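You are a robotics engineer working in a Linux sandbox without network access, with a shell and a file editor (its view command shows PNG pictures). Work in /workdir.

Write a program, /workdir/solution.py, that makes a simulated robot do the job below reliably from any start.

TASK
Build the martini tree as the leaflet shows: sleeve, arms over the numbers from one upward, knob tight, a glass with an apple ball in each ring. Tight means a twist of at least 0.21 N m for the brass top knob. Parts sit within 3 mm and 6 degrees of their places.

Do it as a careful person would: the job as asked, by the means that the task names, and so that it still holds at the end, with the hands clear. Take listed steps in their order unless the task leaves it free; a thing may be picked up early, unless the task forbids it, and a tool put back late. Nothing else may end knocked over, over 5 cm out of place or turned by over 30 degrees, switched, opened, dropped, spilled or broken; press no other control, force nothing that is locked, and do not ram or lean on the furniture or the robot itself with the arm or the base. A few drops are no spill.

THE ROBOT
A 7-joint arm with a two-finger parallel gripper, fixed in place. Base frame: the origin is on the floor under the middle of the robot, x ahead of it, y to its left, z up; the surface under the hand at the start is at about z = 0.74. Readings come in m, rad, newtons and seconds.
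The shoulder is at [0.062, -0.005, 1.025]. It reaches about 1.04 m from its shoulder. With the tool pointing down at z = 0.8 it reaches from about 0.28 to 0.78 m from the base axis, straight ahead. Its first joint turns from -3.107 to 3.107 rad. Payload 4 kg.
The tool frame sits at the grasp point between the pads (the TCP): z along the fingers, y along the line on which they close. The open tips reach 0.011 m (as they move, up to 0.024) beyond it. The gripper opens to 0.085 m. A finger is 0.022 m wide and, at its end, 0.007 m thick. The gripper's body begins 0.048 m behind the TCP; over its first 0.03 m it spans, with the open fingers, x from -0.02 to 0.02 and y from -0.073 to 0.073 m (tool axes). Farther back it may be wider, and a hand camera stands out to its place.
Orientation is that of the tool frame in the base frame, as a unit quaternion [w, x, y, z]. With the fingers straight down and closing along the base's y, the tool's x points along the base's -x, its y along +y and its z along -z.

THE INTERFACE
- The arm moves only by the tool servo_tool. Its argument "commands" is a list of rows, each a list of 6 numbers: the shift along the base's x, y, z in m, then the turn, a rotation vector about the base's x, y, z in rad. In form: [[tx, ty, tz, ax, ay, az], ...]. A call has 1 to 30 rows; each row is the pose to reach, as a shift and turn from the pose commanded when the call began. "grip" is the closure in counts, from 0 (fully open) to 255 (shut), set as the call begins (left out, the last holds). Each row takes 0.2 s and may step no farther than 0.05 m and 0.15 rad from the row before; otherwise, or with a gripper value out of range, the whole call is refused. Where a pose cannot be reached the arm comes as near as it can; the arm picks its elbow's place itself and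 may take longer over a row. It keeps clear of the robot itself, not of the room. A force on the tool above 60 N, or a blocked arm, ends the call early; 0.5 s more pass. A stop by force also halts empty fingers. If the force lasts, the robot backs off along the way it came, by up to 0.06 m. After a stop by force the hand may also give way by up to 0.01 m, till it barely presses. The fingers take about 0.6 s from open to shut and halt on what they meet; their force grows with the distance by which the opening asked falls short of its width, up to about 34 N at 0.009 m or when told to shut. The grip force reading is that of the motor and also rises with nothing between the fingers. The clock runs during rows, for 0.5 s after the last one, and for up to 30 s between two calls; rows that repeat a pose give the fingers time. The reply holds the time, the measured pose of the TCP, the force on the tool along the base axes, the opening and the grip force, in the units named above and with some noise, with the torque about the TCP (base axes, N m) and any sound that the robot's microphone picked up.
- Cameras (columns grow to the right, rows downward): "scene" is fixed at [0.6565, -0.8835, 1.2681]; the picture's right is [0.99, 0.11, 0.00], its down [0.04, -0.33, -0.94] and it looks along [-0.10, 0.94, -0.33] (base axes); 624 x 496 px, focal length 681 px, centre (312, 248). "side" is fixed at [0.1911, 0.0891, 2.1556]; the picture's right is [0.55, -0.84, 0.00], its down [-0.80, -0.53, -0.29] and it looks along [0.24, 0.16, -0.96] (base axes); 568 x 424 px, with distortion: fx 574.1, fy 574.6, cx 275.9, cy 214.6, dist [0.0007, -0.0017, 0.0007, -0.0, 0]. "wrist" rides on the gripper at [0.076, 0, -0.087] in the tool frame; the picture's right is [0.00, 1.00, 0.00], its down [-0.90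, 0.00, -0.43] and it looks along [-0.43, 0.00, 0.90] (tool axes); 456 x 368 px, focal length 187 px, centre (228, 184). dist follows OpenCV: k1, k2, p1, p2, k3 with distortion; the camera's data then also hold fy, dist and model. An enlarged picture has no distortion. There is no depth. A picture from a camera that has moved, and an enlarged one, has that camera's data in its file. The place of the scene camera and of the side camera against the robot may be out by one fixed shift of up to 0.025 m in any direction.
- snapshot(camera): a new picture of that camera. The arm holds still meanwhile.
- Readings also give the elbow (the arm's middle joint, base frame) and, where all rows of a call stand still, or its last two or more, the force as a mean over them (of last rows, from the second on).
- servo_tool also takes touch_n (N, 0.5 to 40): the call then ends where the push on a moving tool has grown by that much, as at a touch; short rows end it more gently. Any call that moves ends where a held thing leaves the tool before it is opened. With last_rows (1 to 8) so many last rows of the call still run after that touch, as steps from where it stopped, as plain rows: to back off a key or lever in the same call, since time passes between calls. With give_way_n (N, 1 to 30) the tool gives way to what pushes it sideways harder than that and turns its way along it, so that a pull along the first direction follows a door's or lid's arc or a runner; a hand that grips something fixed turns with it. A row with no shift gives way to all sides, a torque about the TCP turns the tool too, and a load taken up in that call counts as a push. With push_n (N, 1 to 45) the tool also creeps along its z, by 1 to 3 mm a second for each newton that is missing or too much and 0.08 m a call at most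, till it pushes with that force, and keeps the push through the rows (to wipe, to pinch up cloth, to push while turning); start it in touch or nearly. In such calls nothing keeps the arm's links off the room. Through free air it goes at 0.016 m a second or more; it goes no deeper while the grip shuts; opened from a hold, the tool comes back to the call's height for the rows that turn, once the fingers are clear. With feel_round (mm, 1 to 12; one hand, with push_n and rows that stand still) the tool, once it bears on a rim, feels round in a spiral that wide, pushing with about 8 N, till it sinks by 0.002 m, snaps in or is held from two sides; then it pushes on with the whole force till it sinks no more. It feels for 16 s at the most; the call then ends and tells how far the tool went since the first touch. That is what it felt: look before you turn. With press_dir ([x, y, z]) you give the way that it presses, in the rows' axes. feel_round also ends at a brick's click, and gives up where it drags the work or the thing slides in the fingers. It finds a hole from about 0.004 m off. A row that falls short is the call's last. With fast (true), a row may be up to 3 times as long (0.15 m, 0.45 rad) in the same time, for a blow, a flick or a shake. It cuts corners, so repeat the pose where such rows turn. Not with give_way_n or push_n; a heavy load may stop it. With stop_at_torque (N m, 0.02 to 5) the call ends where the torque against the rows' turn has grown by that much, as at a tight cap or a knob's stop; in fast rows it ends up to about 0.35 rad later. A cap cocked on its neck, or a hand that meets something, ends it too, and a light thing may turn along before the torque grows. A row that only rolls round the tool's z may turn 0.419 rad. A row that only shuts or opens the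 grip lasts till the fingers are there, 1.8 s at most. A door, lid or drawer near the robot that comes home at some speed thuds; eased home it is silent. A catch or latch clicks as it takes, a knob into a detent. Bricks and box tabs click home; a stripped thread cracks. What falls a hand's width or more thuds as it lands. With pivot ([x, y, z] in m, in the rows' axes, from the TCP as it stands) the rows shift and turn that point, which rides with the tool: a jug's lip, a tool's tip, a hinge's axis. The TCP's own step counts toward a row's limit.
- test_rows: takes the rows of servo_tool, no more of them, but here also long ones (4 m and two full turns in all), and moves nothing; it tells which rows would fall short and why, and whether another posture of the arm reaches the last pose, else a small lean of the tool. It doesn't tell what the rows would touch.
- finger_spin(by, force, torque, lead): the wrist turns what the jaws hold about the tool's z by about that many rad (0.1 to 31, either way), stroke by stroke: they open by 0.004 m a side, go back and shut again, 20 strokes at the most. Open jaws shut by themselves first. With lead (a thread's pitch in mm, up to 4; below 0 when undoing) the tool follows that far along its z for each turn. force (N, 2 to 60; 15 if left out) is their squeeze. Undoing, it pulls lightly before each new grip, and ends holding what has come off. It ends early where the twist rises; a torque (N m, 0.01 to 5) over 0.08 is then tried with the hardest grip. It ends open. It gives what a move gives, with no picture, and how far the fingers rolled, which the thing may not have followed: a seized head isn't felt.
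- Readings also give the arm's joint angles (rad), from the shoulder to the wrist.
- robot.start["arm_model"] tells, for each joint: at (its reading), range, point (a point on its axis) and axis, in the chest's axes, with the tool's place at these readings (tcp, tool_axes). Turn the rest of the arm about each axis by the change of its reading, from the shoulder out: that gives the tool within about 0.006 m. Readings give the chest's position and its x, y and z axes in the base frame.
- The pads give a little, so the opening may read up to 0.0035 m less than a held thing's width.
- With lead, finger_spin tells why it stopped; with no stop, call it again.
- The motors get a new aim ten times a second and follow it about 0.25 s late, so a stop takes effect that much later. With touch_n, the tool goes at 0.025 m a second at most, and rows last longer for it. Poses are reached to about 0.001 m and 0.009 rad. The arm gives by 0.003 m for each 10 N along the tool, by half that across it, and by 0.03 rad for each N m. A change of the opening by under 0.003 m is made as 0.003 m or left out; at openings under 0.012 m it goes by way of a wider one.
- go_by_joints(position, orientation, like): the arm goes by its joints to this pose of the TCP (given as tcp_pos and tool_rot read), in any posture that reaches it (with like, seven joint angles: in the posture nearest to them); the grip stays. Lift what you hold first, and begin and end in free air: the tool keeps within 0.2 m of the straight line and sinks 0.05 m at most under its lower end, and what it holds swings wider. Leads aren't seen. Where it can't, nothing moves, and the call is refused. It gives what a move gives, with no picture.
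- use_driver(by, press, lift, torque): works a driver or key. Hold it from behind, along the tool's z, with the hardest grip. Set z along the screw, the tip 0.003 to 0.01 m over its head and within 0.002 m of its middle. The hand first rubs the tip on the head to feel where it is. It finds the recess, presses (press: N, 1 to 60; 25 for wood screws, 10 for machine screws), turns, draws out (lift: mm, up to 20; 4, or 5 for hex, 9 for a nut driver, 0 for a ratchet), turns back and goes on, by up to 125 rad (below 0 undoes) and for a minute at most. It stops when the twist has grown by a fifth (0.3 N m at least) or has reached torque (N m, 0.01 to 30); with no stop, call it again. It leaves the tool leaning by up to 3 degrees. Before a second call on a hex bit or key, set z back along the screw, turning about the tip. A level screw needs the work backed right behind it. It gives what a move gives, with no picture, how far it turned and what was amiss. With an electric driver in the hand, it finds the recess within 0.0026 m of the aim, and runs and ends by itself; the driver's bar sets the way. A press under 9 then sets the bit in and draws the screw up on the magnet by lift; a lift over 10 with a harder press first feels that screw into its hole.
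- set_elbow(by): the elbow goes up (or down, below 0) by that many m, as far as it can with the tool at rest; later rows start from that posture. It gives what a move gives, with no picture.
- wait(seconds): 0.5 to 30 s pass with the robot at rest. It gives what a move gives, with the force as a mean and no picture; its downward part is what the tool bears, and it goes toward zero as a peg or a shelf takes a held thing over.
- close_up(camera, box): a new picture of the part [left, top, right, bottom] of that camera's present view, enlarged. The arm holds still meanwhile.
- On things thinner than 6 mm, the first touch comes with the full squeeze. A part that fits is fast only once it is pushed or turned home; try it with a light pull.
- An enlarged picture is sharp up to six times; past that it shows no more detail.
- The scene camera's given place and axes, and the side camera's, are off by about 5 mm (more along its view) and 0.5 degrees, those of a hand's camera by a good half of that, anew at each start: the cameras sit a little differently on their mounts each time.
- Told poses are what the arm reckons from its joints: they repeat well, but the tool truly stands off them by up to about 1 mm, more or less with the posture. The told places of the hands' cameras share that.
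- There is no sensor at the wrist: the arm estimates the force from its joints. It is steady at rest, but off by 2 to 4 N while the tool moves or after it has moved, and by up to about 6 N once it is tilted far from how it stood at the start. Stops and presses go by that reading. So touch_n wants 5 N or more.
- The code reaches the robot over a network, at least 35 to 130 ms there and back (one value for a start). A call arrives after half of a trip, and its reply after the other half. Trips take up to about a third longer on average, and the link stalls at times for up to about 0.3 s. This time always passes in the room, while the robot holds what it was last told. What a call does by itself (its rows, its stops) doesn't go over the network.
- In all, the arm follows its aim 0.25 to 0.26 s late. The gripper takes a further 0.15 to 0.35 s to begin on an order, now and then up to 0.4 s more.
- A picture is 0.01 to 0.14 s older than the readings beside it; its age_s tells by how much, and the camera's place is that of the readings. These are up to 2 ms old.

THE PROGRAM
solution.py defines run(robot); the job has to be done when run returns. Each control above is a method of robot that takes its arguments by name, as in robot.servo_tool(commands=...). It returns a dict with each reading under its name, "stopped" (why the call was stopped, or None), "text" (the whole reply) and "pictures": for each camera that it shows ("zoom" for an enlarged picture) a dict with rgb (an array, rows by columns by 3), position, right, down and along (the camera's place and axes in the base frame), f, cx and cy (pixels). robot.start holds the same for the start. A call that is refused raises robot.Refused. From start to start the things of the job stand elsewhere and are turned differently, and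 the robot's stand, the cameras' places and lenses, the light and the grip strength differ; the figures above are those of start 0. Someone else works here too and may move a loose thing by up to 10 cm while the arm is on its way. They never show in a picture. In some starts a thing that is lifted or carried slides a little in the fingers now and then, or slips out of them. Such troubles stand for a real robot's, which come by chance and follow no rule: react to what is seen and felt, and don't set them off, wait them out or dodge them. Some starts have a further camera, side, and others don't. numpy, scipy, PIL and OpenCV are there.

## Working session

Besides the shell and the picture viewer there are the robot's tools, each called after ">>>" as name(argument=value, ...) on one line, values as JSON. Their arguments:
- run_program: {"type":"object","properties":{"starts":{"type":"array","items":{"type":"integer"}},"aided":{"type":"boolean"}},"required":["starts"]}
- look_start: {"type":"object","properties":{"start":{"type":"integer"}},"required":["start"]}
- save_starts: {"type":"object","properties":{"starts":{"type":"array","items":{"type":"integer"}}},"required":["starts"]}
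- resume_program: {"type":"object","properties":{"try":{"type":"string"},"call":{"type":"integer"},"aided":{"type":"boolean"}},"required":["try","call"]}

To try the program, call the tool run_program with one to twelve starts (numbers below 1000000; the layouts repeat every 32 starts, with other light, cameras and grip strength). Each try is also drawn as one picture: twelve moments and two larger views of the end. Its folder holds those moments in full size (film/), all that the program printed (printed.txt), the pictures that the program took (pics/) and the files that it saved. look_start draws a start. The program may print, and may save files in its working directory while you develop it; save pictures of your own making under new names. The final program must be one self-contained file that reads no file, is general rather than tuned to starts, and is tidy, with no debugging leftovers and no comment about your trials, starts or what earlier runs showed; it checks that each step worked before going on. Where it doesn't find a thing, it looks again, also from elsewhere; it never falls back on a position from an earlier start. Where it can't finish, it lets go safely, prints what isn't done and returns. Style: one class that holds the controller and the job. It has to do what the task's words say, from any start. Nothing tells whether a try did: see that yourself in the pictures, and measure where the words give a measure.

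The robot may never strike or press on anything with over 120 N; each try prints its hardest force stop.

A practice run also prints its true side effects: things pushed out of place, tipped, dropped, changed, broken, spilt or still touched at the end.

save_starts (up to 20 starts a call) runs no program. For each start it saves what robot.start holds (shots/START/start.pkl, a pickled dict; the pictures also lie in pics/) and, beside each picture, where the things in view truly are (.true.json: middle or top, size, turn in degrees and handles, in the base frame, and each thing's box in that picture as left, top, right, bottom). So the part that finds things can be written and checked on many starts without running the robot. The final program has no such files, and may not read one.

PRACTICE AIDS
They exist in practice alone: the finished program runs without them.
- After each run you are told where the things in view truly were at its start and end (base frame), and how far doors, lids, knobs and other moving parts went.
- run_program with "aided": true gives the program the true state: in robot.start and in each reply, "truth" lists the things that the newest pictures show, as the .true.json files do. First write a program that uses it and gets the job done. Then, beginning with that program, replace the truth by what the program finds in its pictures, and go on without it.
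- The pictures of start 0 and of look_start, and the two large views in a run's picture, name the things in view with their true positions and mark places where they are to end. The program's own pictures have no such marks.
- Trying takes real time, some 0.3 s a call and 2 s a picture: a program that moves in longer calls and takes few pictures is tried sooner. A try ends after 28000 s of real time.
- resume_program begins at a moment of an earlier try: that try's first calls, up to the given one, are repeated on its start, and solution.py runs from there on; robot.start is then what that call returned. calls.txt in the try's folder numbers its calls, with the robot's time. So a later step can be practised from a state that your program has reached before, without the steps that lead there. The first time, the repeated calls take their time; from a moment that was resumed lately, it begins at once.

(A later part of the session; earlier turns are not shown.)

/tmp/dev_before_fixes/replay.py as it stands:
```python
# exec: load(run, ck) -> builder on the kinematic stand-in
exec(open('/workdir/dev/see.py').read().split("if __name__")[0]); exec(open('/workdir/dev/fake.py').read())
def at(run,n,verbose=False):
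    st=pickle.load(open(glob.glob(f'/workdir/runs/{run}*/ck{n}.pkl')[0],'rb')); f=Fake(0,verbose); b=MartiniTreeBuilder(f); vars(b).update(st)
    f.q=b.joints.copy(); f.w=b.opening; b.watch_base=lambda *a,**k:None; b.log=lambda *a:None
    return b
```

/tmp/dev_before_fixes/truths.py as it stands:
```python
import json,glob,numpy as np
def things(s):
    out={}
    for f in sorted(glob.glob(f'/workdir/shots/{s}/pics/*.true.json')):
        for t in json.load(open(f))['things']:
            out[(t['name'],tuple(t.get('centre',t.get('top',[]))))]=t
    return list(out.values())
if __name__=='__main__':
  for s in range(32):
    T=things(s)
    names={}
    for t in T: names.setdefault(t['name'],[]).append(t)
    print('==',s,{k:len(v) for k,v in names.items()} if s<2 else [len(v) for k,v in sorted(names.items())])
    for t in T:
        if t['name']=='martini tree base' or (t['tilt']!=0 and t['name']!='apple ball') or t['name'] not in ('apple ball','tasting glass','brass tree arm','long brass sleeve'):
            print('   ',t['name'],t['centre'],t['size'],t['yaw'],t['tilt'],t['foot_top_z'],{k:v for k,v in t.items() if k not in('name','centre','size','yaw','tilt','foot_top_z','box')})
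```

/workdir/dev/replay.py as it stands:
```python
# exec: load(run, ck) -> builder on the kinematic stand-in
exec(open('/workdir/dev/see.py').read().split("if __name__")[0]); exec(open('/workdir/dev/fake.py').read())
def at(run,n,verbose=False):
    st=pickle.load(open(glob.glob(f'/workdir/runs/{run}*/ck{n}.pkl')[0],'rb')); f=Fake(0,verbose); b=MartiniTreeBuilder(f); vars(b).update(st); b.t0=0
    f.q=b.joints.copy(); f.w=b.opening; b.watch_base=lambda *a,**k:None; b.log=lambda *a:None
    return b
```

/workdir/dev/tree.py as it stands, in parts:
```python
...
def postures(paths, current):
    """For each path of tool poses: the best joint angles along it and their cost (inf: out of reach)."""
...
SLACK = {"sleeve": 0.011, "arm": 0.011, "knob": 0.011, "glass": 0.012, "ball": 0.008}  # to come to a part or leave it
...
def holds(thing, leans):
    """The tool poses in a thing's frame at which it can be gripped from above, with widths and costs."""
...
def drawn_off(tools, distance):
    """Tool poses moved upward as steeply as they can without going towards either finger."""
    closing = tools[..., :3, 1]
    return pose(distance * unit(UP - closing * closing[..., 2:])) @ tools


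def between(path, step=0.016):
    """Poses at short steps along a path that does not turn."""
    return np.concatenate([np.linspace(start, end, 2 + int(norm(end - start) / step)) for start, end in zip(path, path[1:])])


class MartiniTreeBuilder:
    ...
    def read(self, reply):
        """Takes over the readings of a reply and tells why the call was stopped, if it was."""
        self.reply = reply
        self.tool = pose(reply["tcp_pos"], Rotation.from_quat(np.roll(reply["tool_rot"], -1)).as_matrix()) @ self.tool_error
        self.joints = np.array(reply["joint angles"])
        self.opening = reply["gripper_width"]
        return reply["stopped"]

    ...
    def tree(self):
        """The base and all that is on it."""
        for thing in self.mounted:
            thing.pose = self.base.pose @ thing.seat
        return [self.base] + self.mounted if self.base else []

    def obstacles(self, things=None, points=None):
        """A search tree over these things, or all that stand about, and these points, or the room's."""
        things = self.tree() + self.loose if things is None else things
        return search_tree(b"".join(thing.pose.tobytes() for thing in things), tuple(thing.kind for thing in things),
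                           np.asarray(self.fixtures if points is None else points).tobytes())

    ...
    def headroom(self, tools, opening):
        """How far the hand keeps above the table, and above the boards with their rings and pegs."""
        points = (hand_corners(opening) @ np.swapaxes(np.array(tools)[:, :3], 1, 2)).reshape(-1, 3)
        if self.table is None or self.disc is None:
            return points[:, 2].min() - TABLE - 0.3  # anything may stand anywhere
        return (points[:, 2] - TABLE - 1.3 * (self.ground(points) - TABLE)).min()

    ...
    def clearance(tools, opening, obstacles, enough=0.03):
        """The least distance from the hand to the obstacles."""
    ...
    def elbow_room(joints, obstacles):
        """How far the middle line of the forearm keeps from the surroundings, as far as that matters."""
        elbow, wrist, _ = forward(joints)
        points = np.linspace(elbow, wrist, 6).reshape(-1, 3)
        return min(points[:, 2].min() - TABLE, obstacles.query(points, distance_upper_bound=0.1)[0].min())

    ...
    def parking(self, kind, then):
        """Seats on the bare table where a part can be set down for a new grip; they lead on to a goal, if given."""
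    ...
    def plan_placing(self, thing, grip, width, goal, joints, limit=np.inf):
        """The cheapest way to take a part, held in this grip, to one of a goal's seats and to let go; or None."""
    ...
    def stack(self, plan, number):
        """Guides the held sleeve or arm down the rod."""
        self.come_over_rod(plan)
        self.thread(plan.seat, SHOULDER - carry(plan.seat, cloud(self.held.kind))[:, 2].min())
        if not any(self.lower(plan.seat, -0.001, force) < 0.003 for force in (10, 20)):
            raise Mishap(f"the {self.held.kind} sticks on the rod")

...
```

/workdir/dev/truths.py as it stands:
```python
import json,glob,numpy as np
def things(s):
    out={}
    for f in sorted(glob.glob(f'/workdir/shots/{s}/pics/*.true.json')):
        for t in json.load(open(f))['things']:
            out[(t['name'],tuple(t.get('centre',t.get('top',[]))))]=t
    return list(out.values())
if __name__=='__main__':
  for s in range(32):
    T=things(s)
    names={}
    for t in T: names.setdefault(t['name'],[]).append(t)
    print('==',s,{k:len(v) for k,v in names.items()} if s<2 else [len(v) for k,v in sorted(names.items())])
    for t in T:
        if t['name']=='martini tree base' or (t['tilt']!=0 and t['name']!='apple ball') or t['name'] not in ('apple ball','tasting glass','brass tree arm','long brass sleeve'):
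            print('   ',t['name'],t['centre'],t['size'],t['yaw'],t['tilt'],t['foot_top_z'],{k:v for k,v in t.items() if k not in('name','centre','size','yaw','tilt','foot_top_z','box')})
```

```bash
cd /workdir; export OMP_NUM_THREADS=1; for s in 21 10; do echo "== $s"; grep "STOCK" runs/029_start$s/log.txt | grep -o "^ *[0-9]*\| b0[^<]*" | tr '\n' ' '; echo; grep "PICK ball\|MISHAP\|SEE [0-9]* ball .*NOT" runs/029_start$s/log.txt | cut -c1-120; done; echo == 30; awk '$1>=730' runs/029_start30/log.txt | grep "PICK\|MISHAP\|STOP\|STOCK\|MEND\|NOT THERE" | cut -c1-170 | head -60
```

```text
== 21
  84  b0.83[ 383. -402.  757.]  b0.82[ 428. -400.  758.]  b0.82[ 324. -334.  759.]  b0.79[ 353. -422.  756.]  b0.70[ 279. -419.  748.]  670  b0.84[ 427. -399.  759.]  b0.77[ 352. -419.  759.] 
 489  822.8 SEE 130 ball 0.09 NOT THERE d[0. 0. 0.] r[0. 0. 0.] at[508.4  33.6 822. ] tilt 0.1
 489  822.8 SEE 131 ball 0.12 NOT THERE d[0. 0. 0.] r[0. 0. 0.] at[432.8 -31.3 851.2] tilt 0.1
 489  822.8 SEE 132 ball -0.13 NOT THERE d[0. 0. 0.] r[0. 0. 0.] at[ 471.7 -123.8  878.6] tilt 0.1
 489  822.8 SEE 133 ball 0.15 NOT THERE d[0. 0. 0.] r[0. 0. 0.] at[ 571.2 -114.1  904.7] tilt 0.1
 489  822.8 SEE 134 ball 0.01 NOT THERE d[0. 0. 0.] r[0. 0. 0.] at[593.2 -17.9 933. ] tilt 0.1
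 489  822.8 PICK ball at [ 323.7 -334.7  757.8] cost 0.3 lean -0 
 514  858.3 PICK ball at [ 278.4 -418.5  749.5] cost 0.7 lean -0 
 539  889.5 PICK ball at [ 455.7 -249.8  750.5] cost 0.6 lean -0 
 565  916.8 PICK ball at [ 383.2 -402.6  756.6] cost 0.9 lean -0 
 592  953.4 MISHAP found no ball that can be gripped
 607  982.0 SEE 179 ball 0.17 NOT THERE d[0. 0. 0.] r[0. 0. 0.] at[ 571.1 -113.8  905. ] tilt 0.1
 607  982.0 SEE 180 ball 0.25 NOT THERE d[0. 0. 0.] r[0. 0. 0.] at[593.2 -17.8 933. ] tilt 0.1
 670 1046.2 PICK ball at [ 427.3 -399.2  758.5] cost 0.4 lean -0 
 692 1085.6 PICK ball at [ 352.2 -419.3  758.6] cost 0.5 lean -0 
 716 1112.2 PICK ball at [ 455.5 -240.5  748.5] cost 0.2 lean -0 
== 10
  91  b0.87[651.  63. 757.]  b0.86[642. -10. 748.]  b0.86[516.  46. 758.]  b0.84[625.  98. 757.]  b0.76[493.  97. 761.]  622  b0.81[492.  96. 760.]  b0.81[516.  46. 757.]  b0.81[651.  63. 757.]  b0.79[625.  98. 758.]  b0.77[642.  -9. 749.]  804  b0.83[626.  98. 758.] 
 539  889.0 SEE 133 ball 0.15 NOT THERE d[0. 0. 0.] r[0. 0. 0.] at[578.3 288.6 823.7] tilt 0.2
 539  889.0 SEE 134 ball -0.10 NOT THERE d[0. 0. 0.] r[0. 0. 0.] at[614.3 381.3 851.5] tilt 0.2
 539  889.0 SEE 135 ball 0.20 NOT THERE d[0. 0. 0.] r[0. 0. 0.] at[537.9 444.1 879.6] tilt 0.2
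 539  889.0 SEE 136 ball -0.07 NOT THERE d[0. 0. 0.] r[0. 0. 0.] at[453.5 390.8 906.1] tilt 0.2
 539  889.0 SEE 137 ball 0.18 NOT THERE d[0. 0. 0.] r[0. 0. 0.] at[478.9 294.5 933.7] tilt 0.2
 539  889.0 PICK ball at [642.2  -9.5 747.8] cost 0.2 lean -0 
 544  897.0 SEE 139 ball 0.28 NOT THERE d[0. 0. 0.] r[0. 0. 0.] at[625.9  97.6 749.8] tilt 0.6
 544  897.0 MISHAP a ball near the ball is not where it was
 559  923.2 SEE 151 ball 0.14 NOT THERE d[0. 0. 0.] r[0. 0. 0.] at[578.2 288.8 823.6] tilt 0.2
 559  923.2 SEE 152 ball -0.09 NOT THERE d[0. 0. 0.] r[0. 0. 0.] at[614.3 381.4 851.5] tilt 0.2
 559  923.2 SEE 153 ball 0.18 NOT THERE d[0. 0. 0.] r[0. 0. 0.] at[538.  444.1 879.8] tilt 0.2
 559  923.2 SEE 154 ball -0.06 NOT THERE d[0. 0. 0.] r[0. 0. 0.] at[453.7 390.9 906.1] tilt 0.2
 559  923.2 SEE 155 ball 0.10 NOT THERE d[0. 0. 0.] r[0. 0. 0.] at[479.  294.7 933.6] tilt 0.2
 622  967.0 PICK ball at [492.5  96.4 760.5] cost 0.4 lean -0 
 646  999.6 PICK ball at [642.2  -9.5 748.7] cost 0.7 lean -0 
 673 1028.4 PICK ball at [516.   45.9 757.8] cost 0.5 lean -0 
 700 1058.9 PICK ball at [650.2  63.  756.9] cost 0.7 lean -0 
 727 1098.6 MISHAP found no ball that can be gripped
 741 1126.4 SEE 226 ball 0.16 NOT THERE d[0. 0. 0.] r[0. 0. 0.] at[478.9 294.7 933.5] tilt 0.2
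 804 1176.0 PICK ball at [625.5  98.1 758.1] cost 0.6 lean -0 
== 30
 737 1173.3 PICK ball at [ 376.5 -461.8  757.6] cost 0.2 lean -0 
 762 1200.6 PICK ball at [ 308.2 -484.6  757.1] cost 0.2 lean -0 
 785 1225.8 PICK ball at [ 351.5 -542.7  757.7] cost 0.2 lean -0 
 804 1244.8   servo_tool [  0.5  -0.3 -61.4  -2.6   1.1   1.4] {'touch_n': 6} -> p[ 285.  -361.1  770.6] F[3.1 0.7 1.8] T[-1. 56. -2.] w21.7/6 STOP stopped in row 8: the 
 807 1251.3 PICK ball at [ 403.8 -330.8  750.9] cost 0.2 lean -0 
 829 1273.4 PICK ball at [ 283.9 -361.2  749.7] cost 0.3 lean -0 
 851 1295.8 PICK ball at [ 394.8 -321.3  749.2] cost 0.2 lean -0 
 873 1317.7 PICK ball at [ 283.4 -361.2  749.7] cost 0.2 lean -0 
 895 1339.6 PICK ball at [ 403.8 -341.   751.1] cost 0.2 lean -0 
 917 1361.6 PICK ball at [ 292.8 -361.2  750.5] cost 0.2 lean -0 
 939 1383.8 PICK ball at [ 404.5 -320.3  749.7] cost 0.2 lean -0 
 961 1405.7 PICK ball at [ 293.7 -350.9  750.9] cost 0.3 lean -0 
 983 1428.0 PICK ball at [ 413.4 -321.   750.4] cost 0.1 lean -0 
1005 1450.2 PICK ball at [ 333.8 -371.   750.4] cost 0.2 lean -0 
1027 1472.3 PICK ball at [ 414.7 -311.4  748.1] cost 0.3 lean -0 
1049 1494.4 PICK ball at [ 294.6 -361.5  750.1] cost 0.2 lean -0 
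1071 1516.8 PICK ball at [ 404.9 -321.2  748.4] cost 0.2 lean -0 
1093 1539.3 PICK ball at [ 294.1 -361.4  750.3] cost 0.2 lean -0 
1115 1561.6 PICK ball at [ 404.5 -320.9  749.8] cost 0.1 lean -0 
1137 1583.6 PICK ball at [ 293.6 -361.1  750.5] cost 0.2 lean -0 
1162 1609.6 PICK ball at [ 413.9 -330.7  750.9] cost 0.3 lean -0 
1183 1629.5   servo_tool [  0.    0.2 -61.3  -1.7  -1.   -1.8] {'touch_n': 6} -> p[ 395.  -340.7  771.1] F[ 2.4 -0.5  1.8] T[24. 45. 11.] w21.7/7 STOP stopped in row 8: t
1186 1636.5 PICK ball at [ 393.7 -341.   750.6] cost 0.2 lean -0 
1208 1657.7 PICK ball at [ 413.9 -320.7  750.9] cost 0.2 lean -0 
1230 1679.2 PICK ball at [ 365.  -370.3  751.1] cost 0.2 lean -0 
1249 1693.9   servo_tool [  0.1   0.2 -61.2  -1.8  -0.8  -3.1] {'touch_n': 6} -> p[ 365.4 -371.3  772.2] F[1.7 0.6 0.7] T[-2. 27. 13.] w21.7/8 STOP stopped in row 8: the 
1252 1701.1 PICK ball at [ 364.1 -371.9  751. ] cost 0.2 lean -0 
1274 1722.4 PICK ball at [ 383.9 -351.1  751. ] cost 0.2 lean -0 
1296 1745.3 PICK ball at [ 413.9 -321.4  750.7] cost 0.2 lean -0 
1318 1766.8 PICK ball at [ 393.5 -341.5  750.6] cost 0.2 lean -0 
1337 1781.5   servo_tool [ -0.1  -0.5 -60.9   1.7   1.   -0. ] {'touch_n': 6} -> p[ 405.3 -320.9  771.7] F[3.  0.5 0.7] T[12. 44. 13.] w21.7/8 STOP stopped in row 8: the 
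1340 1788.1 PICK ball at [ 404.1 -321.8  750.4] cost 0.2 lean -0 
1362 1809.9 PICK ball at [ 393.3 -341.4  750.3] cost 0.2 lean -0 
1384 1831.5 PICK ball at [ 384.  -351.   750.7] cost 0.2 lean -0 
1403 1846.6   servo_tool [  0.5   0.4 -61.    0.   -0.    1.4] {'touch_n': 6} -> p[ 385.8 -350.1  771.3] F[2.5 0.6 0.9] T[ 3. 36. 11.] w21.7/8 STOP stopped in row 8: the 
1406 1853.2 PICK ball at [ 384.2 -351.   750.9] cost 0.2 lean -0 
1428 1875.3 PICK ball at [ 413.8 -321.4  751.1] cost 0.2 lean -0 
```

```bash
cd /workdir; awk '$1>=320 && $1<=470' runs/029_start4/log.txt | grep "PICK\|SEE\|MISH" | cut -c1-150
```

```text
 320  435.0 SEE 63 base 0.87  d[ 0.3 -0.1  0.4] r[-0.1  0.  -0.1] at[492.9 -15.2 740.1] tilt 0.1
 322  437.2 SEE 64 arm(held) 0.73  d[ 0.2  0.  -0.2] r[ 0.1 -0.1 -0. ] at[493.5 -15.  997.4] tilt 0.1
 324  439.4 SEE 65 arm(held) 0.71  d[-0.1  0.  -0.1] r[-0.  0.  0.] at[492.9 -14.7 964.9] tilt 0.4
 329  446.1 SEE 66 arm 0.60  d[ 0.3 -0.4 -0.5] r[-0.  -0.  -0.3] at[493.5 -15.3 936.1] tilt 0.1
 329  446.1 PICK knob at [437.9 432.7 753.7] cost 5.3 lean 96 to park
 337  462.5 SEE 67 knob 0.63  d[ 0.5 -0.4  0.2] r[0.5 0.3 0.1] at[447.5 416.8 754.5] tilt 92.1
 340  465.8 SEE 68 knob 0.71  d[ 0.2 -0.   0. ] r[ 0.3  0.2 -0.3] at[447.6 416.7 754.5] tilt 91.8
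 344  471.7 SEE 69 knob(held) 0.80  d[-2.  -1.2  0.4] r[ 0.1  0.1 -0.3] at[445.8 416.2 835.1] tilt 91.7
 349  509.1 SEE 70 knob(held) 0.77  d[-2.1 -2.2 -0.5] r[-0.  -0.6 -0.7] at[ 402.6 -487.8  814.2] tilt 89.6
 353  515.6 SEE 71 knob 0.67  d[-0.1  1.1 -1.6] r[ 0.1  3.2 -0.2] at[ 404.8 -483.1  753.3] tilt 92.7
 353  515.6 PICK knob at [ 422.8 -483.2  752.5] cost 5.1 lean 96 to park
 360  529.3 SEE 72 knob 0.66  d[-0.1  0.  -0.1] r[-0.   0.1 -0.1] at[ 404.7 -483.   753.3] tilt 92.8
 363  532.7 SEE 73 knob 0.63  d[ 0.1 -0.2  0.9] r[0.  0.2 0. ] at[ 404.8 -483.2  754.2] tilt 93.0
 367  538.2 SEE 74 knob(held) 0.80  d[0.7 0.6 0.6] r[-0.  -1.6 -0.1] at[ 405.3 -482.5  834.7] tilt 91.4
 371  544.4 SEE 75 knob(held) 0.77  d[-0.1 -0.4  0. ] r[-0.   0.1 -0.1] at[ 394.2 -485.9  815.1] tilt 90.1
 375  551.0 SEE 76 knob 0.66  d[ 0.2 -3.4 -1.6] r[0.  2.8 0.6] at[ 395.4 -488.6  753.6] tilt 92.9
 375  551.0 PICK knob at [ 413.4 -488.4  752.7] cost 5.1 lean 96 to park
 382  566.3 SEE 77 knob 0.67  d[-0.4 -0.3 -0.1] r[-0.   0.  -0.1] at[ 395.  -488.8  753.5] tilt 92.9
 385  569.6 SEE 78 knob 0.66  d[ 0.4 -0.   0.8] r[-0.   0.1  0.2] at[ 395.3 -488.9  754.4] tilt 93.0
 389  575.0 SEE 79 knob(held) 0.77  d[ 0.4 -0.   0.8] r[ 0.  -1.6 -0.1] at[ 395.9 -489.2  835.1] tilt 91.4
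 393  582.7 SEE 80 knob(held) 0.78  d[-0.4  0.1 -0.3] r[ 0.   0.2 -0. ] at[ 404.4 -485.1  814.7] tilt 90.2
 397  589.2 SEE 81 knob 0.66  d[ 0.1  4.1 -0.9] r[ 0.1  2.6 -0.5] at[ 404.9 -481.4  753.6] tilt 92.9
 397  589.2 PICK knob at [ 422.9 -481.5  752.7] cost 5.1 lean 96 to park
 404  604.1 SEE 82 knob 0.67  d[ 0.1  0.3 -0. ] r[-0.  -0.  -0.1] at[ 405.  -481.1  753.6] tilt 92.8
 407  607.4 SEE 83 knob 0.65  d[-0.1 -0.2  0.7] r[ 0.   0.1 -0. ] at[ 404.9 -481.3  754.3] tilt 93.0
 411  612.8 SEE 84 knob(held) 0.77  d[ 0.4 -0.   0.4] r[-0.  -1.7  0. ] at[ 405.5 -481.1  834.4] tilt 91.3
 415  616.0 SEE 85 knob(held) 0.76  d[ 0.2 -0.2  0.5] r[ 0.   0.1 -0.1] at[ 295.1 -495.3  815.2] tilt 90.2
 419  622.6 SEE 86 knob 0.65  d[ 0.   3.6 -1.6] r[ 0.1  3.2 -0.5] at[ 294.7 -491.8  753.6] tilt 93.1
 419  622.6 PICK knob at [ 312.7 -491.9  752.6] cost 2.0 lean 60 to park
 426  627.6 SEE 87 knob 0.78  d[ 0.1 -0.4  1.2] r[-0.  -0.2  0. ] at[ 294.8 -492.2  754.8] tilt 92.9
 429  630.9 SEE 88 knob 0.76  d[-0.6  0.1  0.5] r[-0.  -0.6  0.1] at[ 294.2 -492.1  755.1] tilt 92.3
 433  636.3 SEE 89 knob(held) 0.68  d[0.6 0.5 0.4] r[-0.  -0.3 -0.3] at[ 294.8 -491.1  835.5] tilt 92.0
 437  648.8 SEE 90 knob(held) 0.64  d[-1.5 -0.8  1. ] r[-0. -0.  0.] at[ 291.2 -496.4  800.9] tilt 0.2
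 441  655.4 SEE 91 knob 0.74  d[-0.6 -0.5 -1. ] r[-0.4  0.1  0.6] at[ 291.8 -495.4  737.7] tilt 0.4
 441  655.4 PICK knob at [ 291.9 -495.3  755.7] cost 0.6 lean -0 
 449  661.6 SEE 92 knob 0.72  d[ 2.   0.4 -0.8] r[-0.1 -0.6  0.1] at[ 293.9 -495.   736.9] tilt 0.4
 452  665.0 SEE 93 knob 0.68  d[-0.1  0.2  1.1] r[ 0.  -0.3  0. ] at[ 293.9 -494.8  738. ] tilt 0.7
 456  670.4 SEE 94 knob(held) 0.72  d[-0.9 -1.5  0.7] r[ 0.4  0.9 -0.7] at[ 292.6 -496.4  818.8] tilt 0.6
 461  676.4 SEE 95 knob(held) 0.63  d[-1.3  1.7 -0.3] r[-0.3  0.3  0.1] at[ 545.7   45.6 1006.5] tilt 0.6
 463  676.4 SEE 96 base 0.75  d[-0.6  0.3 -0.4] r[ 0.  -0.   0.1] at[492.4 -14.9 739.7] tilt 0.1
 465  678.7 SEE 97 knob(held) 0.60  d[0.1 0.1 0.3] r[-0.3 -0.2  0.2] at[ 492.7  -15.1 1007.3] tilt 0.8
 467  680.7 SEE 98 knob(held) 0.56  d[-0.2 -0.2 -0.4] r[-0.3  0.4 -0.1] at[492.8 -14.8 980.6] tilt 0.5
```

```bash
cd /workdir; export OMP_NUM_THREADS=1; grep -c "held thing left the tool; the commanded pose is now the measured one$" runs/0{1,2}*/log.txt | grep -v ":0"; grep -l "thud" runs/*/log.txt; grep "MISHAP.*\(slid\|slipped\|left the tool\)" runs/02[019]*/log.txt | cut -c1-140; cat > dev/t_r.py <<'E'
exec(open('/workdir/dev/replay.py').read())
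b=at('029_start4',353)
thing=[t for t in b.loose if t.kind=='knob'][0]
print(thing.pose)
tools, widths, costs = holds(thing, np.arange(-168, 181, 12))
paths = np.stack([drawn_off(thing.pose @ tools, height) for height in (0.08, 0.04, 0)], 1)
joints, effort = postures(paths, b.joints)
near = b.obstacles([thing], []); far = b.obstacles([o for o in b.tree() + b.loose if o is not thing])
goal=b.parking('knob',b.goal('knob',0))
for i in range(len(tools)):
    g=inv(tools[i]); t=between(paths[i]); op=widths[i]+SLACK['knob']; lean=np.degrees(np.arctan2(g[0, 2], -g[2, 2]))
    if abs(paths[i][-1][2,1])<0.1 and abs(lean)<80 and widths[i]>0.029: 
        p=b.plan_placing(thing,g,widths[i],goal,joints[i,0])
        print(f"lean {lean:.0f} z {paths[i][-1][:3,2]} eff {effort[i]:.1f} head {b.headroom(t,widths[i])*1000:.1f} far {b.clearance(t,op,far,0.02)*1000:.1f} near {b.clearance(t,op,near,0.004)*1000:.1f} elbow {b.elbow_room(joints[i],far):.3f}", p and p.cost)
E
python dev/t_r.py
```

```text
runs/021_start1/log.txt:12
runs/029_start16/log.txt:9
runs/029_start7/log.txt:3
runs/021_start1/log.txt
runs/029_start16/log.txt
runs/021_start1/log.txt: 275  388.7 MISHAP stopped in row 8: the held thing left the tool; the commanded pose is now the measured one
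runs/021_start1/log.txt: 554  979.9 MISHAP stopped in row 7: the held thing left the tool; the commanded pose is now the measured one
runs/021_start1/log.txt: 682 1156.0 MISHAP the held thing left the tool; the commanded pose is now the measured one
runs/021_start1/log.txt: 772 1263.2 MISHAP stopped in row 5: the held thing left the tool; the commanded pose is now the measured one
runs/021_start12/log.txt: 548  931.2 MISHAP the glass has slipped out of the fingers
runs/029_start16/log.txt: 102  141.2 MISHAP the held thing left the tool; the commanded pose is now the measured one
runs/029_start16/log.txt: 252  368.3 MISHAP the held thing left the tool; the commanded pose is now the measured one
runs/029_start16/log.txt: 381  562.9 MISHAP the held thing left the tool; the commanded pose is now the measured one
runs/029_start2/log.txt: 340  449.1 MISHAP the knob has slid in the fingers
runs/029_start7/log.txt: 311  445.8 MISHAP stopped in row 8: the held thing left the tool; the commanded pose is now the measured one
[[-0.04 -0.03  1.    0.4 ]
 [-0.71  0.71 -0.01 -0.48]
 [-0.71 -0.71 -0.05  0.75]
 [ 0.    0.    0.    1.  ]]
lean -72 z [-0.35  0.   -0.94] eff 0.3 head -0.0 far 20.0 near 4.0 elbow 0.315 None
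lean -60 z [-0.54  0.   -0.84] eff inf head -1.2 far 20.0 near 4.0 elbow 0.285 None
lean -48 z [-0.7   0.   -0.71] eff inf head -1.8 far 20.0 near 4.0 elbow 0.244 0.3781020883860141
lean -36 z [-0.84  0.   -0.55] eff inf head -1.8 far 20.0 near 4.0 elbow 0.198 0.37393318968848754
lean -24 z [-0.93  0.01 -0.36] eff inf head -1.2 far 20.0 near 4.0 elbow 0.077 0.5657209265908483
lean 24 z [-0.93  0.01 -0.36] eff inf head -39.6 far 20.0 near 4.0 elbow 0.077 0.313923595914653
lean 36 z [-0.84  0.   -0.55] eff inf head -11.1 far 20.0 near 4.0 elbow 0.198 0.32906203452566574
lean 48 z [-0.7   0.   -0.71] eff inf head -1.8 far 20.0 near 4.0 elbow 0.244 0.38269724373636493
lean 60 z [-0.54  0.   -0.84] eff inf head -1.2 far 20.0 near 4.0 elbow 0.285 0.5754357354362082
lean 72 z [-0.35  0.   -0.94] eff 0.1 head -0.0 far 20.0 near 4.0 elbow 0.315 None
lean -72 z [-0.35  0.   -0.94] eff 0.4 head 4.7 far 20.0 near 4.0 elbow 0.320 None
lean -60 z [-0.54  0.   -0.84] eff inf head 3.0 far 20.0 near 4.0 elbow 0.289 None
lean -48 z [-0.7   0.   -0.71] eff inf head 1.7 far 20.0 near 4.0 elbow 0.248 0.38520926376813724
lean -36 z [-0.84  0.   -0.55] eff inf head 0.9 far 20.0 near 4.0 elbow 0.201 0.37325060543544847
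lean -24 z [-0.93  0.01 -0.36] eff inf head 0.6 far 20.0 near 4.0 elbow 0.078 0.5637369225642486
lean 24 z [-0.93  0.01 -0.36] eff inf head -37.8 far 20.0 near 4.0 elbow 0.078 0.3119395918880493
lean 36 z [-0.84  0.   -0.55] eff inf head -8.4 far 20.0 near 4.0 elbow 0.201 0.32741996225150255
lean 48 z [-0.7   0.   -0.71] eff inf head 1.7 far 20.0 near 4.0 elbow 0.248 0.3812230077949536
lean 60 z [-0.54  0.   -0.84] eff inf head 3.0 far 20.0 near 4.0 elbow 0.289 0.6010481226277691
lean 72 z [-0.35  0.   -0.94] eff 0.2 head 4.7 far 20.0 near 4.0 elbow 0.320 None
```

```bash
cd /workdir; for r in 021_start1 029_start16; do grep -B9 "MISHAP.*left the tool" runs/$r/log.txt | grep "CHECKPOINT\|STOP\|PICK" | cut -c1-190; done; grep "STOCK" runs/021_start1/log.txt | cut -c1-560; cat dev/fake.py
```

```text
 275  386.7   servo_tool [ 7.2  5.4 79.4 -2.   1.  -1.2] {} -> p[674.6 145.3 858.2] F[ 0.8 -0.5 -2.1] T[-32.  -2.   0.] w0.0/17 STOP stopped in row 8: the held thing left the tool; the comma
 554  978.1   servo_tool [ 0.2 -0.2 80.3 -2.4 -3.6  1.2] {} -> p[ 392.9 -349.6  923.4] F[ 0.1  1.3 -1.1] T[-39.  -9. -12.] w52.0/0 STOP stopped in row 7: the held thing left the tool; the co
 680 1152.4 CHECKPOINT ck680 STEP glass 1 held glass real 963 cpu 131
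 682 1154.0   go_by_joints  {} -> p[ 488.1 -247.6 1045.1] F[ 0.1 -0.1  0.5] T[-13. -13.  -9.] w52.4/0 STOP the held thing left the tool; the commanded pose is now the measured one
 772 1261.8   servo_tool [-0.1 -0.4 79.9  3.5 -0.4 -0.7] {} -> p[ 486.4 -431.   897.3] F[-0.5  1.3  0.2] T[-25.   2.  -4.] w52.4/0 STOP stopped in row 5: the held thing left the tool; the co
  99  137.2 CHECKPOINT ck99 STEP sleeve 0 held sleeve real 210 cpu 42
 102  139.4   go_by_joints [0.79, 0.62, 0.42, 1.34, 0.5, 1.64, -2.1] off 0.01 -> p[ 495.8   47.4 1059. ] F[ 1.7 -0.1 -1.4] T[-14.  43.  -7.] w0.0/37 STOP the held thing left the tool; the co
 251  366.5 CHECKPOINT ck251 STEP arm 0 held arm real 386 cpu 78
 252  366.5   go_by_joints [1.04, 0.81, 0.74, 1.64, -0.11, 1.64, -2.55] off 0.03 -> p[309.9 112.6 930.1] F[ 1.6  1.4 -2.9] T[-30.  55.   3.] w0.0/36 STOP the held thing left the tool; the co
 380  560.5 CHECKPOINT ck380 STEP arm 1 held arm real 559 cpu 128
 381  560.5   go_by_joints [0.09, 0.84, -0.0, 0.96, -0.4, 1.83, 2.44] off 0.02 -> p[527.6 157.  983.4] F[-0.5 -1.1 -1.3] T[ 8. 12. -9.] w0.0/36 STOP the held thing left the tool; the command
  91  116.4 STOCK 17 a0.88[390. 166. 757.]<0 a0.87[329. 175. 757.]<0 a0.86[513. 148. 757.]<0 a0.82[640. 172. 754.]<7 a0.82[451. 157. 757.]<0 s0.86[428.  60. 784.]<0 g0.77[ 393. -347.  798.]<1 g0.74[ 563. -334.  798.]<0 g0.74[ 478. -340.  798.]<0 g0.72[ 486. -430.  798.]<0 g0.58[ 669. -430.  790.]<1 b0.87[ 309. -417.  758.]<0 b0.81[ 338. -475.  758.]<0 b0.80[ 295. -285.  751.]<1 b0.79[ 476. -509.  749.]<1 b0.78[ 341. -417.  758.]<0 k0.74[292.  61. 767.]<1
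 353  478.3 STOCK 12 a0.82[635. 153. 754.]<7 g0.76[ 393. -347.  798.]<1 g0.74[ 478. -341.  798.]<0 g0.73[ 563. -334.  798.]<0 g0.72[ 485. -431.  797.]<0 g0.57[ 669. -431.  790.]<0 b0.81[ 309. -417.  758.]<0 b0.79[ 476. -509.  750.]<0 b0.78[ 341. -417.  759.]<0 b0.77[ 338. -475.  758.]<0 b0.77[ 295. -285.  751.]<0 k0.76[292.  61. 767.]<1
 441  610.9 STOCK 12 a0.87[682. 222. 749.]<0 g0.79[ 394. -347.  798.]<1 g0.74[ 479. -341.  798.]<0 g0.74[ 563. -334.  798.]<0 g0.72[ 485. -431.  797.]<0 g0.60[ 669. -431.  790.]<0 b0.82[ 309. -417.  757.]<1 b0.81[ 341. -418.  758.]<1 b0.80[ 338. -475.  757.]<0 b0.80[ 477. -509.  749.]<1 b0.77[ 295. -285.  750.]<0 k0.76[292.  62. 767.]<0
 633 1081.8 STOCK 10 g0.76[ 478. -340.  798.]<1 g0.75[ 389. -347.  799.]<5 g0.74[ 563. -334.  798.]<0 g0.70[ 485. -431.  797.]<0 g0.59[ 669. -431.  790.]<0 b0.85[ 341. -418.  758.]<1 b0.84[ 309. -417.  758.]<0 b0.77[ 338. -475.  758.]<0 b0.76[ 477. -509.  750.]<0 b0.75[ 295. -285.  751.]<1
 759 1237.7 STOCK 9 g0.77[ 486. -430.  798.]<0 g0.75[ 563. -334.  798.]<0 g0.65[ 417. -221.  764.]<84 g0.59[ 669. -431.  790.]<0 b0.83[ 341. -417.  759.]<0 b0.79[ 309. -417.  758.]<0 b0.78[ 476. -509.  750.]<1 b0.76[ 338. -475.  758.]<0 b0.75[ 295. -285.  751.]<1
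 850 1362.3 STOCK 9 g0.79[ 486. -430.  798.]<0 g0.75[ 563. -334.  798.]<0 g0.61[ 417. -221.  764.]<84 g0.58[ 669. -431.  790.]<0 b0.87[ 309. -417.  758.]<1 b0.80[ 295. -285.  751.]<1 b0.80[ 477. -509.  749.]<1 b0.79[ 341. -418.  758.]<1 b0.77[ 338. -476.  757.]<1
# kinematics-only stand-in for offline planner tests (exec after the program source)
import pickle,sys
sys.path.insert(0,'/workdir/dev')
from truths import things as true_things
np.set_printoptions(precision=2,suppress=True,linewidth=150)
class Fake:
    class Refused(Exception): pass
    def __init__(s,n,verbose=False):
        s.start=pickle.load(open(f'/workdir/shots/{n}/start.pkl','rb')); s.q=np.array(s.start['joint angles']); s.start['truth']=true_things(n); s.v=verbose; s.t=0; s.n=0; s.w=0.085
    def rep(s):
        t=forward(s.q)[2]
        return {'tcp_pos':t[:3,3],'tool_rot':np.roll(Rotation.from_matrix(t[:3,:3]).as_quat(),1),'joint angles':s.q,'gripper_width':s.w,'stopped':None}
    def go_by_joints(s,position,orientation,like):
        if s.v: print('go',np.array(position),np.array(like),'z',forward(like)[2][:3,2],'wrist',forward(like)[1],'elbow',forward(like)[0])
        s.t+=0.5+abs(np.array(like)-s.q).max()/0.34; s.n+=1; s.q=np.array(like); return s.rep()
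    def servo_tool(s,commands,grip=None,**k):
        if grip is not None: s.w=0.0851-0.000333*grip
        c=np.array(commands[-1]); t=shifted(forward(s.q)[2],c[:3],c[3:]); o=inverse(t); s.q=o[abs(o-s.q).sum(1).argmin()]; s.t+=0.5+0.2*len(commands); return s.rep()
    def wait(s,seconds): return s.rep()
```

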